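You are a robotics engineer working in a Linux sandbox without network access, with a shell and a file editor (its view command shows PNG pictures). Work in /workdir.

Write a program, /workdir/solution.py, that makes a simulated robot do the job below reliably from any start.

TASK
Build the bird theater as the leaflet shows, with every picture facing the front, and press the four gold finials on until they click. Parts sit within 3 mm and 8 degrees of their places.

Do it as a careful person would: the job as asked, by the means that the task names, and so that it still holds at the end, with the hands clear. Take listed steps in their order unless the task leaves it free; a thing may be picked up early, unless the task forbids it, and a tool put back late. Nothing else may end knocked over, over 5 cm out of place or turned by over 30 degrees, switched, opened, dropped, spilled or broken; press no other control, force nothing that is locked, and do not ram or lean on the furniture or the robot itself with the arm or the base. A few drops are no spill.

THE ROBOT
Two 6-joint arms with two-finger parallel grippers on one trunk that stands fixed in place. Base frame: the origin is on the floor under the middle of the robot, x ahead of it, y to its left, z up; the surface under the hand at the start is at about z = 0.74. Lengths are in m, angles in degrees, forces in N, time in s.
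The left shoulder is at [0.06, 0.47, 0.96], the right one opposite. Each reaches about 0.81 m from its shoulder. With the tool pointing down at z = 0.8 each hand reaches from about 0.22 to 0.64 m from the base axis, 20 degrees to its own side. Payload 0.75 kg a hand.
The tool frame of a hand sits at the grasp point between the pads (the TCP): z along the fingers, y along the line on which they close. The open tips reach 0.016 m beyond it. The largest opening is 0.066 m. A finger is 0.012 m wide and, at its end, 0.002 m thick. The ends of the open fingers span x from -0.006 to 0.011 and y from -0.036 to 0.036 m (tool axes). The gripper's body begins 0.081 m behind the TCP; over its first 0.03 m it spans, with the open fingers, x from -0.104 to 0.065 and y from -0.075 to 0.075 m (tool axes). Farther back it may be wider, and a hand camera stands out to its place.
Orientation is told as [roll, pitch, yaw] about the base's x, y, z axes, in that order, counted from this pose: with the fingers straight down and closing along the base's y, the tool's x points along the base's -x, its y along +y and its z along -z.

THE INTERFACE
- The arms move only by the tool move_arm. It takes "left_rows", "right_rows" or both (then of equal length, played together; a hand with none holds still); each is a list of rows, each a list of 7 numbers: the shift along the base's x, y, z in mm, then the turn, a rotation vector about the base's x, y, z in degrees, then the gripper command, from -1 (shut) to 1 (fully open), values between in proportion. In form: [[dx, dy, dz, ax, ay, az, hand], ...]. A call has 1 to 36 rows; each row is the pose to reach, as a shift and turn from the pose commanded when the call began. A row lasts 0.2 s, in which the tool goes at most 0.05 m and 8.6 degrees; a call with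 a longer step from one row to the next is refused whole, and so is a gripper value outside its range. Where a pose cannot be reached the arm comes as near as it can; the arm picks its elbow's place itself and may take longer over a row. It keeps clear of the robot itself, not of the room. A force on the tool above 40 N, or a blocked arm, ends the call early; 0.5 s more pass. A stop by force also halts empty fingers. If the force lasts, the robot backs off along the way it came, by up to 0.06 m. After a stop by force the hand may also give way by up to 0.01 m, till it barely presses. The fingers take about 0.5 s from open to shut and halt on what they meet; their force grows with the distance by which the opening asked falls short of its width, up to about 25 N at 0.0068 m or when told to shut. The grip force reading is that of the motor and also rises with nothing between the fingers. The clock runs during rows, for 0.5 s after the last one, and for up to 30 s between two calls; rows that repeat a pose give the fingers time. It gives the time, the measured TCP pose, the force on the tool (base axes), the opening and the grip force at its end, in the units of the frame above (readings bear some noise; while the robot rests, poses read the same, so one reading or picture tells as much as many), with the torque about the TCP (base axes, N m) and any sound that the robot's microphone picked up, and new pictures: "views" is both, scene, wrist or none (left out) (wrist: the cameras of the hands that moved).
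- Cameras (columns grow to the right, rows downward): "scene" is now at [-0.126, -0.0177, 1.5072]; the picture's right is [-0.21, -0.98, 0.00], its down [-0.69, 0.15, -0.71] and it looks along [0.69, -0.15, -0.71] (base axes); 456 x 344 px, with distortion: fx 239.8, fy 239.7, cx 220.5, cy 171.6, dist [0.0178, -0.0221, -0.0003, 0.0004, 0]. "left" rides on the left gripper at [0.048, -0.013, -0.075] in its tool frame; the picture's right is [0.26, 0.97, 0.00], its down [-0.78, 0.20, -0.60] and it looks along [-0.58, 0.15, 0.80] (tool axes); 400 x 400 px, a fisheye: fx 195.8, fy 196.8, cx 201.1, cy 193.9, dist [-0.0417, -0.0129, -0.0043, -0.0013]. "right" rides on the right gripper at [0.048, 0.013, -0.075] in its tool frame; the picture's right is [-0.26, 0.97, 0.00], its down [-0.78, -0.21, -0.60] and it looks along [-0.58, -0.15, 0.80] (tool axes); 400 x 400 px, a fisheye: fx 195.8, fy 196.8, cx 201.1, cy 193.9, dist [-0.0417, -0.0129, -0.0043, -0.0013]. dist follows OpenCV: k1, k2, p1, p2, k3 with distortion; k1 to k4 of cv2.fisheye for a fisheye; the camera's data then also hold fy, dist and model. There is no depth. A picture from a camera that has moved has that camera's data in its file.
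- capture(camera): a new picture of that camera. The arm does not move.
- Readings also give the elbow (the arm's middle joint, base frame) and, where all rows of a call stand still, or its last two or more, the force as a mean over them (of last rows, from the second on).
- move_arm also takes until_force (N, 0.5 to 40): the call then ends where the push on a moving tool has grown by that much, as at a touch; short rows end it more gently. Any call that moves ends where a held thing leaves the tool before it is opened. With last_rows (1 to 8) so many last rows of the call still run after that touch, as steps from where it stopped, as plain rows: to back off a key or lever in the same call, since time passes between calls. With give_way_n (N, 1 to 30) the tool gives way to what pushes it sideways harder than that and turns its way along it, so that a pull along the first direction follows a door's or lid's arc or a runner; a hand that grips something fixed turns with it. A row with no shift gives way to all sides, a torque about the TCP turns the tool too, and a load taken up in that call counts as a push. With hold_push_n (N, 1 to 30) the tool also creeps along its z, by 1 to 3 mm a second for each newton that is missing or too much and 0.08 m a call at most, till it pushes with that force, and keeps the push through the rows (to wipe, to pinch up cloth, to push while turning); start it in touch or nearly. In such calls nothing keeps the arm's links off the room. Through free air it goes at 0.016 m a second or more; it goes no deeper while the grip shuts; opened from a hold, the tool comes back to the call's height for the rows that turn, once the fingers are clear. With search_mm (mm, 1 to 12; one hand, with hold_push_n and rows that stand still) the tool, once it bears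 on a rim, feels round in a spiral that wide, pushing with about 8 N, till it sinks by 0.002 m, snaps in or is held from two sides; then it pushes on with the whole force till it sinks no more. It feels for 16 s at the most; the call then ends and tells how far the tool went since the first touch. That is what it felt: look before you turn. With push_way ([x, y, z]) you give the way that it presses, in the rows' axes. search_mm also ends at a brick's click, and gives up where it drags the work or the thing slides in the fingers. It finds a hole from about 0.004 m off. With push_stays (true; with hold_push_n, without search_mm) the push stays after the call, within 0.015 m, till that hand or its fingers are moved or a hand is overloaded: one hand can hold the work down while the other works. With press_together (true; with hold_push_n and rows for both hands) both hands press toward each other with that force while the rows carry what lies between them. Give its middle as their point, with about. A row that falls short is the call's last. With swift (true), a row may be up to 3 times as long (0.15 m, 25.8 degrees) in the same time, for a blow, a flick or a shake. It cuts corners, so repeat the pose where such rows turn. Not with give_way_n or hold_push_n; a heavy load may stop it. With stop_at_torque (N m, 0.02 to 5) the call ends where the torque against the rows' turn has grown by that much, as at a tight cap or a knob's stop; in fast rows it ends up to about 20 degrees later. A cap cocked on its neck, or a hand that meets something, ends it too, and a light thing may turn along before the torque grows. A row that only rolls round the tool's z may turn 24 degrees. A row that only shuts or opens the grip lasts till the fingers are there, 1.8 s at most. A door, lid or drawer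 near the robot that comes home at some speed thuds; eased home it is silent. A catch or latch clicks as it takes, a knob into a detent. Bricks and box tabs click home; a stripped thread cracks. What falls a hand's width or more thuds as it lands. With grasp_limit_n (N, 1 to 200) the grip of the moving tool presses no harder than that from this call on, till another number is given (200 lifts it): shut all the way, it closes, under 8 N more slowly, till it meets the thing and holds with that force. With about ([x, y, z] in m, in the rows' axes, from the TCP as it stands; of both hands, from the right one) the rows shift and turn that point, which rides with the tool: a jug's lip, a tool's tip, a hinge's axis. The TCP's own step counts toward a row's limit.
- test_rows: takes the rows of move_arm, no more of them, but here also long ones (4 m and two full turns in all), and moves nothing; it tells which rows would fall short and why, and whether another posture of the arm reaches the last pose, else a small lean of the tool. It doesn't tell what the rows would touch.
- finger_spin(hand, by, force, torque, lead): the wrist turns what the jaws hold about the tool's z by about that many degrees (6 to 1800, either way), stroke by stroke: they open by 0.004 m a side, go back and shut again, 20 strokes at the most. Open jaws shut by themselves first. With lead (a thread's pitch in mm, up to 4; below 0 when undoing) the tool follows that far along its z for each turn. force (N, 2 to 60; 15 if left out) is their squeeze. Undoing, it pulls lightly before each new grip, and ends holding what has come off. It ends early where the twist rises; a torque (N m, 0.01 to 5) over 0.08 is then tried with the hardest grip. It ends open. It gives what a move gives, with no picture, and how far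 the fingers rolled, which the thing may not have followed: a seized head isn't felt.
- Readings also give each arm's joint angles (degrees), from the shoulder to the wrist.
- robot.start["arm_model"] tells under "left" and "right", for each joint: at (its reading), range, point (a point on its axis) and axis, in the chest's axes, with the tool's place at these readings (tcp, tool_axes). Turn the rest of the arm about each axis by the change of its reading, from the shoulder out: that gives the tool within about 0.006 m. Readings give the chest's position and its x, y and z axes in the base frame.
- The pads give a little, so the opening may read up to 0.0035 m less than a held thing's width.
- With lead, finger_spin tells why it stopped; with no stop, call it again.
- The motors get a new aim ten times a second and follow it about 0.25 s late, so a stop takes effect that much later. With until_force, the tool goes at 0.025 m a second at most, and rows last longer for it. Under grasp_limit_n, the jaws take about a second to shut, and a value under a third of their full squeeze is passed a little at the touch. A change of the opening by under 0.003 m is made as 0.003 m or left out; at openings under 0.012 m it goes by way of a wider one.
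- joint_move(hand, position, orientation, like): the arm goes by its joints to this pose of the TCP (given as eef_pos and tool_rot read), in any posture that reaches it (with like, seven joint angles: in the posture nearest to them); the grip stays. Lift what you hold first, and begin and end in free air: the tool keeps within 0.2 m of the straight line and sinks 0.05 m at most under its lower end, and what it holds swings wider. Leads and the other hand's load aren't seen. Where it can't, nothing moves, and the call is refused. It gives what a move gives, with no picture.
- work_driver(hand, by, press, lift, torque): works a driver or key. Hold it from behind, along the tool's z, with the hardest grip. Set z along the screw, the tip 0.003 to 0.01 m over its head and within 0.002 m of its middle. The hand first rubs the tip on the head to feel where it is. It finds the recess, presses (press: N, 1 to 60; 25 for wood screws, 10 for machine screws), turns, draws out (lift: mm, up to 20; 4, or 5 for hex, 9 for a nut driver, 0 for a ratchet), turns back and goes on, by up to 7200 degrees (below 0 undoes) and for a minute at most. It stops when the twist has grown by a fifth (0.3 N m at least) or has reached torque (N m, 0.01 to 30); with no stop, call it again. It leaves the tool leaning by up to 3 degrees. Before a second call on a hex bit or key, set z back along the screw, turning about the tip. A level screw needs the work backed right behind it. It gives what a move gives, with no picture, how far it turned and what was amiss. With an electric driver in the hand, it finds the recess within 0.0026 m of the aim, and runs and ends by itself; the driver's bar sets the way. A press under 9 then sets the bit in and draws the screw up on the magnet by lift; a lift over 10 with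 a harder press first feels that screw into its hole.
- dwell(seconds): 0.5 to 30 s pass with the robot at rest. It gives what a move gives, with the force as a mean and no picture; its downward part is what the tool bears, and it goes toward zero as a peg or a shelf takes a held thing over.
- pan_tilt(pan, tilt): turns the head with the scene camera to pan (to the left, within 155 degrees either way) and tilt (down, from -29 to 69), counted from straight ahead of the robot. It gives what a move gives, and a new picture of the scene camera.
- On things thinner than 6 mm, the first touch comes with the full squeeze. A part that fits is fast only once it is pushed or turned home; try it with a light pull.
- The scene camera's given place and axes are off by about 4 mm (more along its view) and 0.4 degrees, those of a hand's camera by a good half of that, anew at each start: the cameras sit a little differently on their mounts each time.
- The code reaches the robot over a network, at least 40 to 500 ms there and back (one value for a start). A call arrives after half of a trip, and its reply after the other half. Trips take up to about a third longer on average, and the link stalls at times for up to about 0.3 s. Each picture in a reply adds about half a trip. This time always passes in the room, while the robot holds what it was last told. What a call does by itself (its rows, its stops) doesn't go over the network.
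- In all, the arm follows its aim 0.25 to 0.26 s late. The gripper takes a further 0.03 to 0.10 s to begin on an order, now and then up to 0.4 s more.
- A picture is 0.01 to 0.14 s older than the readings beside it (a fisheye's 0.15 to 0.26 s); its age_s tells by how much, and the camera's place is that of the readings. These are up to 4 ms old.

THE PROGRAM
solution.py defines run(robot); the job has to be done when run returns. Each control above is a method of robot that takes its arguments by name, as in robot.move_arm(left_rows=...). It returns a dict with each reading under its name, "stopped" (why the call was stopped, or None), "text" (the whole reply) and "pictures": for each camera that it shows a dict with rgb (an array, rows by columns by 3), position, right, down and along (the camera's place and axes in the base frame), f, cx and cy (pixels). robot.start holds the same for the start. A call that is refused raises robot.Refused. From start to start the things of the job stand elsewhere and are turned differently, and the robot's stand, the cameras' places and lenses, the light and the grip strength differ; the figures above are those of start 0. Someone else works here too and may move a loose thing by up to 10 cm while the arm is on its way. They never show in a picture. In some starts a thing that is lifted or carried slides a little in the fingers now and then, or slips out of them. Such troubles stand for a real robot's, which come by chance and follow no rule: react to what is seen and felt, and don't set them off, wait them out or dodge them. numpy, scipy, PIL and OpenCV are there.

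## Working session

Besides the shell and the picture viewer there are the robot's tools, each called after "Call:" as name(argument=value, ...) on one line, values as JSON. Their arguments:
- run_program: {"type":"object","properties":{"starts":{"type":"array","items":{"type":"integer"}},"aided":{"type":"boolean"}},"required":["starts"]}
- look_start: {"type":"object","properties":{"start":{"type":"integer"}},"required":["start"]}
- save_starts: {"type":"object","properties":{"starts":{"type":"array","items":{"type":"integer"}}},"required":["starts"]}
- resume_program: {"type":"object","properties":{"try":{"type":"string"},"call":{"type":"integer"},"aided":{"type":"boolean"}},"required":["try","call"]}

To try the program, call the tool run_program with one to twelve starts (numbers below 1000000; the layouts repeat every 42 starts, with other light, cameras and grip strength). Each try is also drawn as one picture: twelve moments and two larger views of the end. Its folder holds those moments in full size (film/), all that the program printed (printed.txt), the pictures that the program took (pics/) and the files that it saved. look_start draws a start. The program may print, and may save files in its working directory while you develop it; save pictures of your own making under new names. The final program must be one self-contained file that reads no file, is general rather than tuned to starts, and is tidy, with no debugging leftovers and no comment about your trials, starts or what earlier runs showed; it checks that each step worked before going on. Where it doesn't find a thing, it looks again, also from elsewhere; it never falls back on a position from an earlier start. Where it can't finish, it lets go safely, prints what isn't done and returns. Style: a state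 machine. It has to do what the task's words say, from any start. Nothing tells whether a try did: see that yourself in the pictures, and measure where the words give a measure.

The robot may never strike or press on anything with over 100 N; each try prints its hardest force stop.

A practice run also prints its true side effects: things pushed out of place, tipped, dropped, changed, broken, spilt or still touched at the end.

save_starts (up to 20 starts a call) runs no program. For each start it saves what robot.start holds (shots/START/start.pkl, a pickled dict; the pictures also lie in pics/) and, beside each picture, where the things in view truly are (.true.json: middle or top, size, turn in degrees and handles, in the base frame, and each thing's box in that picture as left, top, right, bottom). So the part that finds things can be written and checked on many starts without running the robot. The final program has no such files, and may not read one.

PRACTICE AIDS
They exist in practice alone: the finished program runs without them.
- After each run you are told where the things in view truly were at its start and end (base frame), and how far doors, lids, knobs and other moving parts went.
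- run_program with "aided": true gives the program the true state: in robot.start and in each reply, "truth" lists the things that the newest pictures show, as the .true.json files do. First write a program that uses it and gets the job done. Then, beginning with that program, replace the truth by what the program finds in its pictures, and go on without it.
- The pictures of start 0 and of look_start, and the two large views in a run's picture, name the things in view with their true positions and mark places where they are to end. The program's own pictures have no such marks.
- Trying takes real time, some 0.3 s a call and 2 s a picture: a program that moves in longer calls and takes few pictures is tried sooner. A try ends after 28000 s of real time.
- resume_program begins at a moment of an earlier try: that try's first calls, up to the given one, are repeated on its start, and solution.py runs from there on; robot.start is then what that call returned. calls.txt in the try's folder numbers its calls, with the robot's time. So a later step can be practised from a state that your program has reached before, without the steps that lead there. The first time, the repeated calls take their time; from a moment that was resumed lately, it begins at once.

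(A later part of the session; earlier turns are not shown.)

```bash
cd /workdir; wc -l dev/src/*.py; ls dev
```

```text
   131 dev/src/10_geometry.py
   231 dev/src/20_drawing.py
   119 dev/src/30_kit.py
   140 dev/src/40_belief.py
   219 dev/src/45_search.py
   343 dev/src/50_arm.py
    36 dev/src/55_jobs.py
   351 dev/src/60_skills.py
   397 dev/src/70_builder.py
  1967 total
e1.py
e10.py
e11.py
e12.py
e13.py
e2.py
e3.py
e4.py
e5.py
e6.py
e7.py
e8.py
e9.py
ed.py
harness.py
kin.py
kit0.py
kit1.py
lib.py
mk
mkr
moved.py
p1.py
p2.py
slides.py
src
src_ctx4
src_ctx5
src_ctx6
t1.py
t10.py
t11.py
t12.py
t13.py
t14.py
t15.py
t16.py
t17.py
t18.py
t19.py
t2.py
t20.py
t21.py
t22.py
t23.py
t3.py
t30.py
t31.py
t32.py
t33.py
t34.py
t4.py
t5.py
t6.py
t7.py
t8.py
t9.py
tr.py
usual.py
vis.py
viz.py
xlib.py
```

```bash
cd /workdir/dev; cp -r src src_ctx7; cat src/55_jobs.py src/60_skills.py
```

```text
# ---------------------------------------------------------------------------------------------
# How each part is held and where it goes
# ---------------------------------------------------------------------------------------------
Grasp = namedtuple('Grasp', 'tool width opening cost')     # tool: the tool's pose in the part's frame
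Step = namedtuple('Step', 'name goal entry')               # entry: the height over its goal at which it engages
Plan = namedtuple('Plan', 'cost board arm grasp')
RISKY = 20                                                 # the cost of a pose that leaves no margin


def grasps(point, yaws, tilts, width, opening, depth=0.0, cost=0.0):
    return [Grasp(hand_at(point, yaw, tilt) @ shift(z=depth), width, opening, cost + min(abs(tilt) / 40, 1.2) ** 2)
            for yaw in yaws for tilt in tilts]


END_TO_END = [grasp._replace(tool=shift(z=FINIAL_LENGTH / 2) @ turn(X, 90) @ grasp.tool)
              for grasp in grasps((0, 0, 0), (0, 180), [0], FINIAL_LENGTH, 33, depth=2, cost=1.5)]
GRASPS = {
    'robin': grasps((0, 0, 42), (90, -90), (0, 15, 30), 3, 20),
    'flower': grasps((0, 0, 38), (90, -90), (0, 15, 30), 3, 20),
    'fern': grasps((0, 0, 33), (90, -90), (0, 15, 30), 3, 20),
    'roof': grasps((0, 0, 8), [90], (0, 15, 30), 17, 42) + grasps((0, 0, 8), [0], (0, 15, 30), 44, 64, cost=0.5),
    **dict.fromkeys(WALLS, grasps((0, 1, 66), (0, 180), (0, 15, -15, 30, -30), 16, 38)),
    **dict.fromkeys(GROOVES, grasps((0, 0, 75.5), (90, -90), (0, 15, 25, 35), 2, 24)),
    **dict.fromkeys(FINIALS, grasps((0, 0, 9), [0], range(-135, 136, 15), 16.5, 30, depth=2.5) + END_TO_END)}

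ALIKE = {**dict.fromkeys(GRASPS, [np.eye(4)]), 'roof': [np.eye(4), turn(Z, 180)],
         **dict.fromkeys(FINIALS, [turn(Z, yaw) for yaw in range(0, 360, 15)])}

LEAFLET = ([Step(name, shift(*SLOTS[name], SEAT), FLOOR_TOP - SEAT) for name in ('flower', 'fern', 'robin')]
           + [Step(name, goal, POST_TOP - FLOOR_TOP) for name, goal in WALLS.items()]
           + [Step(name, shift(x, 0, FLOOR_TOP), WALL_TOP - FLOOR_TOP) for name, x in GROOVES.items()]
           + [Step('roof', shift(z=WALL_TOP), POST_TOP - WALL_TOP)]
           + [Step(name, shift(a * POST_X, b * POST_Y, ROOF_TOP), POST_TOP - ROOF_TOP)
              for name, (a, b) in zip(FINIALS, CORNERS)])


# ---------------------------------------------------------------------------------------------
# Moving about the board
# ---------------------------------------------------------------------------------------------
CRUISE_HEIGHT = BOARD_TOP + POST_TOP + 25
FOLDED = np.array([-25, 125]) * DEG     # shoulder and elbow of an arm that is drawn in
BUMP = 20                               # newtons at which a move through what should be free air ends
FINE = 1 / spread((1, 1, 3), 1.5)
TABLE_AND_STAND = [box((200, 1200), both(900), (700, BOARD_TOP - 10), TABLE), box((-300, 215), both(700), (700, 836), BLACK)]
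BEHIND_BOARD = [Solid([(x + 0.35 * z, y, z) for x in (185, 400) for y in both(300) for z in (-10, 300)], TABLE)]


def gap(points, things, limit=15.0):
    """The least distance, up to a limit, between points and things."""
    low, high = points.min(0), points.max(0)
    for solids, T in things:
        middles = apply(T, [solid.middle for solid in solids])
        outside = norm(middles - np.clip(middles, low, high), axis=1)
        near = [solid for solid, far in zip(solids, outside) if far < solid.radius + limit]
        local = apply(inv(T), points) if near else None
        for solid in near:
            close = local[(np.abs(local - solid.middle) < solid.half + limit).all(1)]
            limit = min(limit, solid.distance(close).min(initial=limit))
    return limit


def crowding(distance):
    return np.inf if distance < 0 else RISKY * (distance < 2) + max(0, 8 - distance) / 6


class Worker(Rig):
    """Ways of moving about the board and of taking, aligning and releasing parts."""

    def __init__(self, robot):
        super().__init__(robot)
        self.home, self.considered = None, {}

    def other(self, arm):
        return self.left if arm is self.right else self.right

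    def outline(self, arm, T):
        """Points all over a hand and what it holds."""
        points = arm.points(T, max(arm.opening, arm.grip))
        if arm.held:
            points = np.vstack([points, apply(T @ arm.held.local.value, SKINS[arm.held.name][0])])
        return points

    def things(self, *spared):
        """What stands on the board."""
        return [(SOLIDS[name], body.pose) for name, body in self.bodies.items()
                if body not in spared and not body.lost and not isinstance(body.carrier, Arm)]

    def room(self):
        return [(TABLE_AND_STAND, np.eye(4)), (BEHIND_BOARD, self.home)]

    def aloft(self, arm, T):
        return shift(z=max(0, CRUISE_HEIGHT - self.outline(arm, T)[:, 2].min())) @ T

    def route(self, arm, goal, folded):
        """Up, across above everything on the board, and down to the goal. folded: the arm is drawn in on the way."""
        path, end = arm.line(self.aloft(arm, arm.pose), 20), arm.reach(self.aloft(arm, goal))
        for stop in [np.r_[q[0], FOLDED, q[3:]] for q in (path[-1], end) if folded] + [end]:
            for q in arm.swing(path[-1], stop, 28 if arm.held else 38):
                raised = arm.joints_for(self.aloft(arm, arm.pose_at(q)), q)
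                path.append(q if raised is None else raised)
        return path + arm.line(goal, 20, path[-1])

    def closeness(self, paths):
        """By how much the arms come too near to each other on their paths."""
        count, total = max(map(len, paths.values())), 0
        for row in list(range(0, count, 2)) + [count]:
            left, right = [([arm.q] + paths[arm])[:row + 1][-1] for arm in self.arms]
            points = np.vstack([self.outline(self.left, self.left.pose_at(left)), apply(self.left.forearm(left), FOREARM_POINTS)])
            things = self.right.things(self.right.pose_at(right)) + [([FOREARM_BOX], self.right.forearm(right))]
            total += (25 - gap(points, things, 25)) ** 2
        return total

    def ways(self, goals):
        """Paths for both arms, the quickest first: an arm may go folded, wait for the other one or step aside."""
        left, right = [[[]] * (arm not in goals) + [self.route(arm, goals.get(arm, self.aside(arm)), folded)
                                                    for folded in (False, True)] for arm in self.arms]
        ways = [([self.left.q] * len(b) * (first is self.right) + a, [self.right.q] * len(a) * (first is self.left) + b)
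                for a in left for b in right for first in [None] + self.arms * bool(a and b)]
        return [dict(zip(self.arms, way)) for way in sorted(ways, key=lambda way: len(way[0]) + len(way[1]))]

    def travel(self, goals):
        """Takes arms to their goals by the quickest way on which they keep clear of each other."""
        best = np.inf, None
        for paths in self.ways(goals):
            if best[0] > 0:
                best = min(best, (self.closeness(paths), paths), key=lambda option: option[0])
        self.move({arm: path for arm, path in best[1].items() if path})

    def approach(self, arm, goal, *later):
        """Takes an arm to a goal, and the other one to where it can watch, clear of the first one's later poses."""
        other = self.other(arm)
        view, other.grip = self.watch(other, [goal, *later]), WIDE_OPEN
        there = norm(difference(other.pose, view) / spread(1, 1)) < 10
        self.travel({arm: goal} if there else {arm: goal, other: view})

    @staticmethod
    def aside(arm):
        return hand_at((340, arm.sign * 430, 1000), 0)

    def go(self, arm, goal, pace=12, **options):
        self.move({arm: arm.line(goal, pace)}, **options)

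    def strain(self, arm, T, rise=0.0):
        """How awkward a pose, and the way up from it, is for an arm."""
        q, top = arm.joints_for(T), arm.joints_for(shift(z=rise) @ T)
        if q is None or top is None:
            return np.inf
        q = np.array([q, top]) / DEG
        elbow, wrist = q[:, 2].min(), q[:, 4].min()
        near_limits = elbow < 33 or wrist < 15 or (np.abs(q[:, 3:]) > (100, 117, 160)).any()
        return RISKY * near_limits + (max(0, 70 - elbow) / 25) ** 2 + (max(0, 35 - wrist) / 20) ** 2 + (q[0, 5] / 250) ** 2

    def watch(self, arm, busy):
        """A pose from which a hand's camera sees the theater, clear of where the other hand will be."""
        others = [thing for T in busy for thing in self.other(arm).things(T)]
        for x, y, z, yaw, tilt in ((-150, 50, 95, 15, 50), (-160, 100, 135, 30, 45), (-120, 190, 160, 55, 40)):
            T = self.board.pose @ hand_at((x, arm.sign * y, z), -arm.sign * yaw, tilt)
            points = arm.points(T, WIDE_OPEN)
            if self.strain(arm, T, 50) < RISKY and gap(points, self.things() + self.room()) > 10 and gap(points, others, 30) >= 30:
                return T
        return self.aside(arm)

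    def peer(self, point, height, turned):
        """An arm and a pose of it from which its camera sees a point of the board from close by."""
        options = []
        for arm, tilt, rise in itertools.product(self.arms, (0, 15, 30), (0, 30, 80)):
            dx, dy, _ = point - arm.base.pose[:3, 3]
            T = hand_at(point + Z * (height + rise), np.arctan2(dy, dx) / DEG + turned, tilt)
            cost = self.strain(arm, T, 80) + rise / 20 + tilt / 30
            if cost < 6:
                options.append((cost + crowding(gap(arm.points(T, WIDE_OPEN), self.things() + self.room()) - 6), arm, T))
        cost, arm, T = min(options, key=lambda option: option[0], default=(np.inf, None, None))
        return (arm, T) if cost < RISKY else (None, None)

    # --- the board ---
    def station(self, arm):
        """Where the board should lie for an arm to work on the theater."""
        x = self.home[0, 3]
        x = min(x, max(400, x - (70 if x < 510 else 135)))
        return shift(x, 45 if arm is self.left else -110 - 1.1 * max(0, x - 400), BOARD_TOP)

    def handle(self, arm, goal):
        """Where a hand best takes the board: at the cutouts' rack or at a card stand."""
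        if arm is self.right:
            options = [Grasp(hand_at((RACK[0], RACK[1] + y, 4), 90), 26, 44, abs(y) / 100) for y in (0, -60, 60, -30, 30)]
        else:
            options = [Grasp(hand_at((*STANDS[k], 8), -90), 18, 38, cost) for cost, k in enumerate((3, 4, 1, 2))]
        held = [self.bodies[name] for name in SEATS]
        costs = [grasp.cost + self.strain(arm, self.board.pose @ grasp.tool, 130) + self.strain(arm, goal @ grasp.tool, 130)
                 + crowding(gap(arm.points(self.board.pose @ grasp.tool, grasp.opening), self.things(*held)))
                 for grasp in options]
        if min(costs) == np.inf:
            raise Trouble('the board cannot be taken hold of')
        return options[np.argmin(costs)]

    def slide_board(self, goal):
        """Slides the board over the table with both hands. Pushed away, its front is raised a little,
        since its feet may hang over the table's edge."""
        handles = {arm: self.handle(arm, goal) for arm in self.arms}
        for arm, handle in handles.items():
            arm.grip = handle.opening
        self.travel({arm: self.board.pose @ shift(z=100) @ handle.tool for arm, handle in handles.items()})
        for height, pace, options in ((25, 15, {}), (0, 5, {'until_force': BUMP})):
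            for arm in self.arms:
                self.look(arm)
            self.move({arm: arm.line(self.board.pose @ shift(z=height) @ handle.tool, pace)
                       for arm, handle in handles.items()}, **options)
        self.set_grip(dict.fromkeys(self.arms, 0))
        try:
            if any(abs(arm.opening - handle.width + 1) > 4 for arm, handle in handles.items()):
                raise Trouble('the board is not in both hands')
            self.drag(goal, 10 if goal[0, 3] > self.board.pose[0, 3] + 30 else 0)
        finally:
            self.set_grip({arm: handle.opening for arm, handle in handles.items()})
            self.move({arm: arm.line(shift(z=100) @ arm.pose, 15) for arm in self.arms})
        for arm in self.arms:
            self.look(arm)

    def drag(self, goal, lift):
        start = self.board.pose
        start = shift(*start[:3, 3]) @ turn(Z, heading(start))
        held = {arm: inv(start) @ arm.pose for arm in self.arms}
        change = difference(start, goal) * [1, 1, 0, 0, 0, 1]
        up = [shift(z=z) for z in np.linspace(0, lift, 4)]
        way = [T @ start for T in up] + [up[-1] @ displaced(start, part * change) for part in eased(norm(change[:2]) / 6)]
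        way += [T @ displaced(start, change) for T in up[::-1]]
        paths = {arm: [arm.reach(T @ held[arm], arm.q) for T in way] for arm in self.arms}
        try:
            self.move(paths, free=False)
        finally:
            now, then = [np.array([T[:2, 3] for T in poses]) for poses in ([arm.pose for arm in held], held.values())]
            turned = turn(Z, (np.arctan2(*(now[0] - now[1])[::-1]) - np.arctan2(*(then[0] - then[1])[::-1])) / DEG)
            self.board.place(None, shift(*(now.mean(0) - turned[:2, :2] @ then.mean(0)), BOARD_TOP) @ turned,
                             spread((4, 4, 1), (0.1, 0.5, 0.8)))
            for name in self.bodies:
                self.unsettle(name, 2)

    def unsettle(self, name, amount=1.0):
        """Allows for what a jolt does to a thing."""
        body = self.bodies[name]
        if isinstance(body.carrier, Arm):
            return
        if name == 'board':
            body.local.loosen(amount * spread((0.3, 0.3, 0.02), (0.005, 0.02, 0.05)))
        elif name in SEATS:
            body.local.loosen(amount * spread((0.2, 0.3, 0.05), (0.1, 0.8, 0.3)))
        elif name == 'floor' or body.carrier is self.floor:
            body.local.loosen(amount * spread((0.15, 0.15, 0.02), (0.03, 0.03, 0.1)))
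        else:
            body.local.loosen(amount * spread((1, 1, 0.05), (0.05, 0.05, 1)), level_frame(name, body.local.value))

    # --- the parts ---
    def options(self, arm, name, T, grasp, opening, board):
        """The cost and the turn of the best of a part's like poses for a grasp, were the board at a given place."""
        key = arm.side, name, opening, np.hstack([T, grasp.tool, board]).tobytes()
        if key not in self.considered:
            best = np.inf, None
            moved, rise = board @ inv(self.board.pose), CRUISE_HEIGHT - T[2, 3]
            costs = [self.strain(arm, moved @ T @ alike @ grasp.tool, rise) for alike in ALIKE[name]]
            for k in np.argsort(costs):
                tool = T @ ALIKE[name][k] @ grasp.tool
                cost = costs[k] + (costs[k] < best[0] and self.hindrance(name, tool, opening))
                if cost < best[0]:
                    cost += crowding(gap(arm.points(moved @ tool, opening), self.room()) - 3)
                best = min(best, (cost, ALIKE[name][k]), key=lambda option: option[0])
            self.considered[key] = best
        return self.considered[key]

    def hindrance(self, name, tool, opening):
        """How much the other things are in the way of a hand."""
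        key = name, opening, tool.round(1).tobytes()
        if key not in self.considered:
            self.considered[key] = crowding(gap(self.left.points(tool, opening), self.things(self.bodies[name])))
        return self.considered[key]

    def plan(self, name, start, goal, limit):
        """The cheapest way to take a part from one pose to another. It has no arm if none costs less than the limit."""
        here, best = self.board.pose, Plan(limit, None, None, None)
        boards = [(None, 0)] + [(T, 1.5) for T in map(self.station, self.arms) if norm(difference(here, T)[:2]) > 25]
        for (slide, toll), arm, grasp in itertools.product(boards, self.arms, GRASPS[name]):
            board, cost, turns = here if slide is None else slide, toll + grasp.cost, {}
            ends = [('start', start, grasp.opening), ('goal', goal, grasp.width + 12)]
            for end, T, opening in ends if np.allclose(start, self.bodies[name].pose) else ends[::-1]:
                if cost < best.cost:
                    more, turns[end] = self.options(arm, name, T, grasp, opening, board)
                    cost += more
            if cost < best.cost:
                best = Plan(cost, slide, arm, grasp._replace(tool=turns['start'] @ grasp.tool))
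        return best

    def free_places(self, name):
        """Places on the board, near a part and with room around them, the best first."""
        part, board = self.bodies[name], self.board.pose
        things = [(SOLIDS['board'][1:], board)] + self.things(part, self.board)
        arm = self.left if (inv(board) @ part.pose)[1, 3] > 0 else self.right
        places = [board @ shift(x, arm.sign * y) for x in range(-80, 101, 20) for y in range(130, 331, 20)]
        radius = norm(SKINS[name][0] - MIDDLES[name], axis=1).max()
        costs = [self.strain(arm, T @ hand_at((0, 0, 0), 0), 100) + norm(difference(T, part.pose)[:2]) / 200
                 - gap(apply(T, [(0, 0, 6)]), things, radius + 60) / 15 for T in places]
        return [places[k] for k in np.argsort(costs)]

    def loosen_hold(self, arm, amount):
        """Allows for a part's sliding and turning between the fingertips."""
        arm.held.local.loosen(amount * spread((1, 0.1, 1), (0.4, 1.6, 0.3)), inv(arm.held.local.value) @ shift(*FINGERTIP))

    @staticmethod
    def stance(part):
        """The pose in which a part is taken. One that leans in a slot is drawn upright, or it would wedge there."""
        T = part.pose
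        if part.name not in SEATS or T[2, 2] < 0.9:
            return T
        return shift(*apply(T, 7 * Z)) @ turn(Z, heading(T)) @ shift(z=-7)

    def take(self, arm, part, grasp):
        """Shuts the fingers on a part."""
        self.set_grip({arm: 0})
        if not self.holds(arm, grasp.width):
            raise Trouble('the %s is not between the fingers' % part.name)
        off = log(inv(arm.pose) @ part.pose @ grasp.tool) * [1, 0, 1, 0, 1, 0]
        part.place(arm, exp(off) @ inv(grasp.tool), spread(0.2, 0.6))
        arm.held = part
        self.loosen_hold(arm, 0.8)

    def lift(self, arm):
        """Lifts the held part a little. If it does not come free, it is let go where it is."""
        start, name = arm.pose, arm.held.name
        for height in (12, 30):
            self.go(arm, shift(z=height) @ start, 5, free=False)
            if arm.pose[2, 3] < start[2, 3] + height - 5:
                self.go(arm, start, 5, free=False)
                self.let_go(arm, arm.opening + 14)
                raise Trouble('the %s is wedged' % name)

    def guide(self, arm, goal, offsets, **options):
        """Leads the held part through places counted from its goal. Gives its height over the goal."""
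        path = [arm.reach(goal @ shift(*offset) @ inv(arm.held.local.value), arm.q) for offset in offsets]
        self.move({arm: path}, free=False, **options)
        return (inv(goal) @ arm.held.pose)[2, 3]

    def lower(self, arm, goal, height, pace, **options):
        now = (inv(goal) @ arm.held.pose)[2, 3]
        return self.guide(arm, goal, [(0, 0, now + part * (height - now)) for part in eased(abs(height - now) / pace)], **options)

    def wiggle(self, arm, goal, height, size):
        """Rubs the held part lightly to and fro, so that it finds its way in."""
        u = np.linspace(0, 1, 32)[1:]
        swell = np.minimum(1, np.minimum(4 * u, 8 * (1 - u)))
        offsets = zip(size * swell * np.sin(8 * np.pi * u), 0.8 * size * np.sin(2 * np.pi * u), height + 0 * u)
        return self.guide(arm, goal, offsets, hold=True)

    def slide_home(self, arm, goal, height):
        """Lowers an engaged part until it stops. Gives the height at which it seems to be then."""
        while True:
            aim = max(height - 16, -2)
            height = self.lower(arm, goal, aim, 4, hold=True)
            if height > max(aim, 0) + 3:
                stuck = self.wiggle(arm, goal, height - 2.5, 2.5)
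                height = self.lower(arm, goal, stuck - 7, 1.5, hold=True)
                if height > stuck - 3.5:
                    break
            elif aim == -2:
                break
        self.move({arm: [arm.q]}, free=False)
        return height

    def bear_down(self, arm, most):
        """Pushes straight down, harder and harder, until something clicks or the push reads that many newtons."""
        q, newtons = arm.q, 4
        while arm.push < most and newtons < 1.4 * most and not self.clicked():
            newtons += 4
            self.send({arm: [arm.servo.bearing(q, newtons - 2)] + [arm.servo.bearing(q, newtons)] * 2})
        self.send({arm: [arm.servo.bearing(arm.q, part * newtons) for part in np.linspace(1, 0, 5)]})

    def clicked(self):
        return 'snap' in self.heard or 'click' in self.heard

    def holds(self, arm, width):
        return width - max(1.6, 0.2 * width) < arm.opening < width + 1.5

    def let_go(self, arm, opening):
        """Opens the fingers and draws them straight up."""
        part, arm.held = arm.held, None
        part.place(self.board, inv(self.board.pose) @ part.pose, spread(1, 1.5))
        self.set_grip({arm: opening})
        self.go(arm, shift(z=45) @ arm.pose, 9)
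```

```bash
cd /workdir/dev; cat src/70_builder.py
```

```text
# ---------------------------------------------------------------------------------------------
# The state machine: each state is a method that returns the next one
# ---------------------------------------------------------------------------------------------
class Builder(Worker):
    # Fingertips' x, y and z, yaw, tilt and opening for views of the whole board
    TOUR = [(-30, 260, 200, 0, 0, 66), (20, 240, 170, 90, 0, 38), (20, 210, 150, 65, 30, 66), (-30, 300, 150, 15, 25, 66)]
    TOUR_VARIANTS = [(-12, 20, -30), (0, 0, 0), (12, 50, 15)]     # the head's pan; the hands' shift ahead and inward
    TROUBLES_PER_STEP, PREPARATIONS_PER_STEP = 8, 6

    def __init__(self, robot):
        super().__init__(robot)
        self.todo, self.troubles, self.preparations, self.tours = list(LEAFLET), 0, 0, 0
        self.arm = self.grasp = self.turned = None
        self.inspected, self.felt = set(), np.inf

    def run(self):
        state = self.survey
        while state:
            try:
                state = state()
            except (Trouble, self.robot.Refused) as trouble:
                state = self.troubled(trouble, self.recover)

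    def troubled(self, trouble, remedy):
        """Counts a trouble. The remedy is the next state, unless this step has had too many."""
        print('Trouble:', trouble)
        self.troubles += 1
        if self.troubles <= self.TROUBLES_PER_STEP:
            return remedy
        return self.give_up if self.troubles == self.TROUBLES_PER_STEP + 1 else None

    @property
    def step(self):
        return self.todo[0]

    @property
    def part(self):
        return self.bodies[self.step.name]

    @property
    def goal(self):
        return self.floor.pose @ self.step.goal

    # --- finding things ---
    def survey(self):
        """Looks over the whole board with all three cameras, which also calibrates arms and cameras."""
        self.views, away, first = [], {arm: self.aside(arm) for arm in self.arms}, self.home is None
        if first:
            self.move({arm: arm.swing(arm.q, arm.reach(goal), 35) for arm, goal in away.items()})
        else:
            self.travel(away)
        self.tours += 1
        pan, forth, inward = self.TOUR_VARIANTS[self.tours % len(self.TOUR_VARIANTS)]
        self.look_from_head(pan, seek=first)
        x, y = min(self.board.pose[0, 3] - 120, 400) + forth, self.board.pose[1, 3] / 2
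        self.home = self.board.pose if first else self.home
        for k, (dx, dy, z, yaw, tilt, opening) in enumerate(self.TOUR):
            for arm in self.arms:
                arm.grip = opening
            self.travel({arm: hand_at((x + dx, y + arm.sign * (dy - inward), BOARD_TOP + z), -arm.sign * yaw, tilt)
                         for arm in self.arms})
            for arm in self.arms:
                rgb = self.picture(arm)
                if first and k < 2:
                    arm.find_fingers(rgb)
                self.look(arm, rgb)
        self.home = self.board.pose if first else self.home
        return self.take_stock

    def take_stock(self):
        """Finds the parts that are not where they were, or whose places are not known, in the pictures at hand."""
        for name, body in self.bodies.items():
            if body.carrier is self.board and body is not self.floor and not body.lost:
                body.lost = self.search(name).weigh(body.local.value).presence < 0
        if self.todo and self.part.lost and self.find_in_theater(0.45):
            return self.judge
        missing = [name for name, body in self.bodies.items() if body.lost and not self.find(name)]
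        if missing and self.todo and (self.troubles < 2 or self.part_missing()):
            raise Trouble('not found: ' + ', '.join(missing))
        return self.choose

    def find(self, name, reach=None):
        """Searches the pictures for a part, all over the board or near where it was."""
        part = self.bodies[name]
        middle = apply(inv(self.board.pose) @ part.pose, MIDDLES[name])
        found = self.search(name).on_board(*([both(reach, value) for value in middle[:2]] if reach else []))
        part.lost = found.presence < PRESENT
        if not part.lost:
            part.place(self.board, found.pose, spread(0.1, 0.1))
            self.unsettle(name, 1.5)
            self.inspected.discard(name)
        return not part.lost

    def inspect(self):
        """Looks from close by how the finials lie."""
        self.views, names = [], [name for name in self.interchangeable() if name not in self.inspected]
        for name, turned in zip(names * 2 if len(names) == 1 else names, (-30, 40, -30, 40)):
            arm, T = self.peer(apply(self.bodies[name].pose, MIDDLES[name]), 45, turned)
            if arm:
                arm.grip = WIDE_OPEN
                self.travel({arm: T})
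                self.look(arm)
        if self.views and not all([self.find(name, 25) or self.find(name) for name in names]):
            raise Trouble('a finial is gone')
        self.inspected.update(names)
        return self.choose

    def look_afresh(self, *arms):
        self.views = []
        return [self.look(arm) for arm in arms]

    def confirm(self, least):
        """Looks at the part, and checks by its edges and colours that it is where it is thought to be."""
        self.unsettle(self.step.name)
        part, (report,) = self.part, self.look_afresh(self.arm)
        presence = self.search(part.name).weigh(inv(self.board.pose) @ part.pose).presence
        if agreement([report[part.name]], presence) < least:
            raise Trouble('the %s is not where it was' % part.name)

    def check_hold(self, doubt):
        """Looks with both hands' cameras how the part hangs in the fingers, where it may have slid."""
        arm, part = self.arm, self.part
        for _ in range(3):
            self.loosen_hold(arm, doubt)
            self.look_afresh(self.other(arm), arm)
            tool, points = inv(self.board.pose) @ arm.pose, SKINS[part.name][0]
            fit = self.search(part.name).in_hand(tool @ part.local.value, tool @ shift(*FINGERTIP))
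            if norm(apply(fit.pose, points) - apply(tool @ part.local.value, points), axis=1).mean() < 2.5:
                break
            part.place(arm, inv(tool) @ fit.pose, spread(0.3, 0.6))
        if fit.score < 0.3 or not self.holds(arm, self.grasp.width):
            raise Trouble('the %s is not held as it should be' % part.name)

    def find_in_theater(self, least):
        """Searches the pictures for the part at and above its goal."""
        floor = self.floor.local.value
        fit = self.search(self.step.name).in_guides(floor @ self.step.goal, min(self.step.entry, 25))
        if fit.score >= least:
            self.part.place(self.floor, inv(floor) @ fit.pose, spread(0.4, 0.5))
        return fit.score >= least

    # --- planning ---
    def interchangeable(self):
        """The parts that would do for the next step."""
        if not self.step.entry or self.part.carrier is self.floor:
            return [self.step.name]
        return [step.name for step in self.todo if SOLIDS[step.name] is SOLIDS[self.step.name]]

    def part_missing(self):
        return any(self.bodies[name].lost for name in self.interchangeable())

    def prepare(self):
        """Counts the moves that only make a step possible, so that they cannot go on for ever."""
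        self.preparations += 1
        if self.preparations > self.PREPARATIONS_PER_STEP:
            raise Trouble('things do not come to lie as they should')

    def choose(self):
        """Picks the part, the arm, the grasp and the place of the board for the next step."""
        self.considered = {}
        if not self.todo:
            return self.put_back
        if self.part_missing():
            return self.survey
        if self.step.name in FINIALS and self.part.carrier is self.board and not self.inspected.issuperset(self.interchangeable()):
            return self.inspect
        for name in self.bodies:
            self.unsettle(name, 0.3)
        plan = Plan(RISKY * (1 if self.troubles < 3 else 3), None, None, None)
        for name in self.interchangeable():
            better = self.plan(name, self.bodies[name].pose, self.goal, plan.cost)
            if better.arm:
                plan = better
                self.swap(name)
        if plan.cost > 5 and self.step.entry and self.detour(plan.cost - 2):
            self.prepare()
            return self.choose
        if not plan.arm:
            raise Trouble('there is no way to move the %s' % self.step.name)
        if plan.board is not None:
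            self.prepare()
            self.slide_board(plan.board)
            self.inspected.clear()
            return self.choose
        self.arm, self.grasp = plan.arm, plan.grasp
        return self.fetch

    def swap(self, name):
        other = {name: self.step.name, self.step.name: name}
        self.todo = [step._replace(name=other.get(step.name, step.name)) for step in self.todo]

    def detour(self, limit):
        """Adds a step that lays the part down in a handier way, if that costs less than the limit."""
        for name in self.interchangeable():
            if name in SEATS:
                continue
            place, best = self.free_places(name)[0], None
            for T in [place @ turn(Z, yaw) @ rest for rest, turns in RESTS[name] for yaw in range(0, 360, 30)[:turns]]:
                onward = self.plan(name, T, self.goal, min(limit, 5))
                there = onward.arm and self.plan(name, self.bodies[name].pose, T, limit - onward.cost)
                if there and there.arm:
                    limit, best = onward.cost + there.cost - 1e-6, Step(name, inv(self.floor.pose) @ T, 0)
            if best:
                self.swap(name)
                self.todo.insert(0, best)
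                return True
        return False

    # --- putting a part in ---
    def fetch(self):
        """Takes the part, looking at it on the way down."""
        arm, part, grasp = self.arm, self.part, self.grasp

        def above(height):
            return shift(z=height) @ self.stance(part) @ grasp.tool

        tall = apply(part.pose, SKINS[part.name][0])[:, 2].max() - apply(above(0), FINGERTIP)[2]
        self.find_turn(inv(grasp.tool))
        arm.grip = grasp.opening
        self.approach(arm, above(tall + 40), above(0), self.goal @ self.turned @ grasp.tool)
        self.confirm(0.35 if self.troubles else 0.45)
        self.go(arm, above(tall + 6), 10)
        self.confirm(0.3)
        self.settle(arm, above(tall + 6), within=4, tries=3)
        self.go(arm, above(0), 5, until_force=BUMP)
        self.settle(arm, above(0), within=1.5, tries=3)
        self.heard, self.felt = '', np.inf
        self.take(arm, part, grasp)
        self.lift(arm)
        return self.carry

    def find_turn(self, held):
        """Chooses among the goal's like poses for a part that is held so."""
        grasp, self.considered = self.grasp._replace(tool=inv(held)), {}
        cost, self.turned = self.options(self.arm, self.step.name, self.goal, grasp, grasp.width + 12, self.board.pose)
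        if cost == np.inf:
            raise Trouble('the %s cannot be set in as it is held' % self.step.name)

    def over(self, height):
        """The tool's pose at which the held part is so high over its goal."""
        return shift(z=height) @ self.goal @ self.turned @ inv(self.part.local.value)

    def carry(self):
        """Brings the part over its place."""
        self.find_turn(self.part.local.value)
        self.approach(self.arm, self.over(self.step.entry + 25), self.over(0))
        self.unsettle('board')
        self.check_hold(2)
        return self.engage if self.step.entry else self.set_down

    def set_down(self):
        """Lays the part on the board."""
        self.go(self.arm, self.over(7), 6)
        self.lower(self.arm, self.goal @ self.turned, -1, 1.5)
        self.let_go(self.arm, self.grasp.width + 10)
        self.inspected.discard(self.todo.pop(0).name)
        return self.choose

    def engage(self):
        """Lines the part up and feels it into its slot, into its grooves or onto its posts."""
        arm, part, entry = self.arm, self.part, self.step.entry
        for attempt in range(4):
            self.go(arm, self.over(entry + 6), 6, free=not attempt)
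            self.check_hold(0.5 + attempt)
            if self.settle(arm, self.over(entry + 5), part.local.value[:3, 3], 0.9, FINE, 3) > 3:
                continue
            goal = self.goal @ self.turned
            if self.lower(arm, goal, entry - 2.5, 1.5) > entry - 1.8:
                self.wiggle(arm, goal, entry - 2.5, 3.2 + 0.6 * attempt)
            if self.lower(arm, goal, entry - 7, 1.5, hold=True) < entry - 3.5 or self.clicked():
                return self.seat
        raise Trouble('the %s does not go in' % part.name)

    def seat(self):
        """Lowers the part to its seat. It may seem to stop short of it, if it has slid in the fingers."""
        self.felt = self.slide_home(self.arm, self.goal @ self.turned, self.step.entry - 7)
        if self.felt > 25:
            raise Trouble('the %s is stuck' % self.step.name)
        if self.step.name in FINIALS:
            self.bear_down(self.arm, 11)
        return self.release

    def release(self):
        self.let_go(self.arm, max(14, self.grasp.width + 10))
        return self.check

    def check(self):
        """Looks where the part has come to rest."""
        self.part.place(self.floor, self.step.goal, spread(1, 1.5))
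        self.unsettle('board')
        self.look_afresh(self.other(self.arm), self.arm)
        if not self.find_in_theater(0.25):
            self.part.lost = True
            raise Trouble('the %s is not in its place' % self.step.name)
        return self.judge

    def judge(self):
        """Ticks the step off if the part sits in its place; if not, it is pressed on or put in anew.
        In the theater's shade a height is seen less well than it was felt."""
        middle = shift(*MIDDLES[self.step.name])
        miss = log(inv(self.step.goal @ middle) @ self.part.local.value @ middle) / spread(1, 1)
        if self.step.name not in FINIALS:
            done = norm(miss[:2]) < 3 and abs(miss[2]) < (5 if self.felt < 1.8 or miss[2] < 0 else 2.2) and norm(miss[3:5]) < 7
        else:
            done = self.clicked() or (self.troubles > 2 and miss[2] < 0.7)
            if not done and miss[2] < 6:
                return self.press
        if done:
            self.todo.pop(0)
            self.troubles = self.preparations = 0
            return self.choose
        return self.troubled('the %s does not sit right' % self.step.name, self.choose)

    def press(self):
        """Presses the finial down with the shut fingertips until it clicks."""
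        arm, self.considered = self.arm, {}
        options = [(*self.options(arm, self.step.name, self.goal, grasp, 0, self.board.pose), grasp)
                   for grasp in grasps((0, 0, FINIAL_LENGTH + 1), [0], (0, 15, 30), 0, 0)]
        cost, turned, grasp = min(options, key=lambda option: option[0] + option[2].cost)
        if cost == np.inf:
            raise Trouble('the %s is out of reach' % self.step.name)
        arm.grip, top = 0, self.goal @ turned @ grasp.tool
        self.approach(arm, shift(z=20) @ top, top)
        self.look_afresh(self.other(arm), arm)
        top = self.goal @ turned @ grasp.tool
        self.go(arm, shift(z=4) @ top, 6)
        self.settle(arm, shift(z=4) @ top, within=0.7, weights=FINE)
        self.go(arm, shift(z=-1.5) @ top, 1.5, free=False)
        self.bear_down(arm, 31)
        self.go(arm, shift(z=35) @ top, 8, free=False)
        arm.grip = WIDE_OPEN
        if not self.clicked():
            raise Trouble('the %s has not clicked' % self.step.name)
        return self.check

    # --- after a trouble, and at the end ---
    def recover(self):
        """Finds out where the part has got to, and goes on from there."""
        arm = self.arm
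        if arm and arm.held and self.clicked():
            return self.release
        if arm and arm.held and self.holds(arm, self.grasp.width):
            self.go(arm, self.aloft(arm, arm.pose), 8, free=False)
            self.unsettle('floor', 5)
            return self.carry if self.troubles % 3 or self.step.name in SEATS else self.lay_down
        if arm and arm.held:
            arm.held.place(self.board, inv(self.board.pose) @ arm.held.pose, spread(1, 1))
            arm.held.lost, arm.held = True, None
        self.withdraw()
        return self.look_again

    def look_again(self):
        """Forgets a planned detour and the place of the part."""
        self.todo = [step for step in self.todo if step.entry]
        if self.todo:
            if self.part.carrier is self.floor and not self.part.lost and self.troubles < 3:
                return self.check
            self.part.lost = True
        return self.survey

    def withdraw(self):
        """Opens the fingers a little and lifts the hands clear."""
        self.set_grip({arm: min(max(arm.grip, arm.opening + 10), WIDE_OPEN) for arm in self.arms})
        self.move({arm: arm.line(self.aloft(arm, arm.pose), 12) for arm in self.arms}, free=False)

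    def lay_down(self):
        """Puts the held part on a free place of the board, upright or lying as suits the way it is held."""
        arm, part = self.arm, self.part
        place = self.free_places(part.name)[0]
        rests = [resting(part.name, np.eye(4))] if part.name in SEATS else [rest for rest, _ in RESTS[part.name]]
        tools = [place @ turn(Z, yaw) @ rest @ inv(part.local.value) for rest in rests for yaw in range(0, 360, 30)]
        self.considered = {}
        tool = min(tools, key=lambda T: min(self.strain(arm, T, 130), 1e3) + min(self.hindrance(part.name, T, self.grasp.opening), 1e2))
        self.travel({arm: shift(z=25) @ tool})
        self.go(arm, shift(z=-1) @ tool, 3, free=False)
        self.let_go(arm, self.grasp.opening)
        return self.look_again

    def put_back(self):
        """Slides the board back to where it lay."""
        goal = shift(x=-8) @ self.home
        if norm(difference(self.board.pose, goal)[:2]) > 20:
            self.prepare()
            self.slide_board(goal)
            return self.put_back
        self.travel({arm: self.aside(arm) for arm in self.arms})

    def give_up(self):
        """Tells what is left undone, lets go and tidies up."""
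        print('Not done:', ', '.join(dict.fromkeys(step.name for step in self.todo)) or 'putting the board back')
        self.preparations = 0
        try:
            if self.arm and self.arm.held:
                self.lay_down()
        finally:
            self.withdraw()
        return None if self.home is None else self.put_back
```

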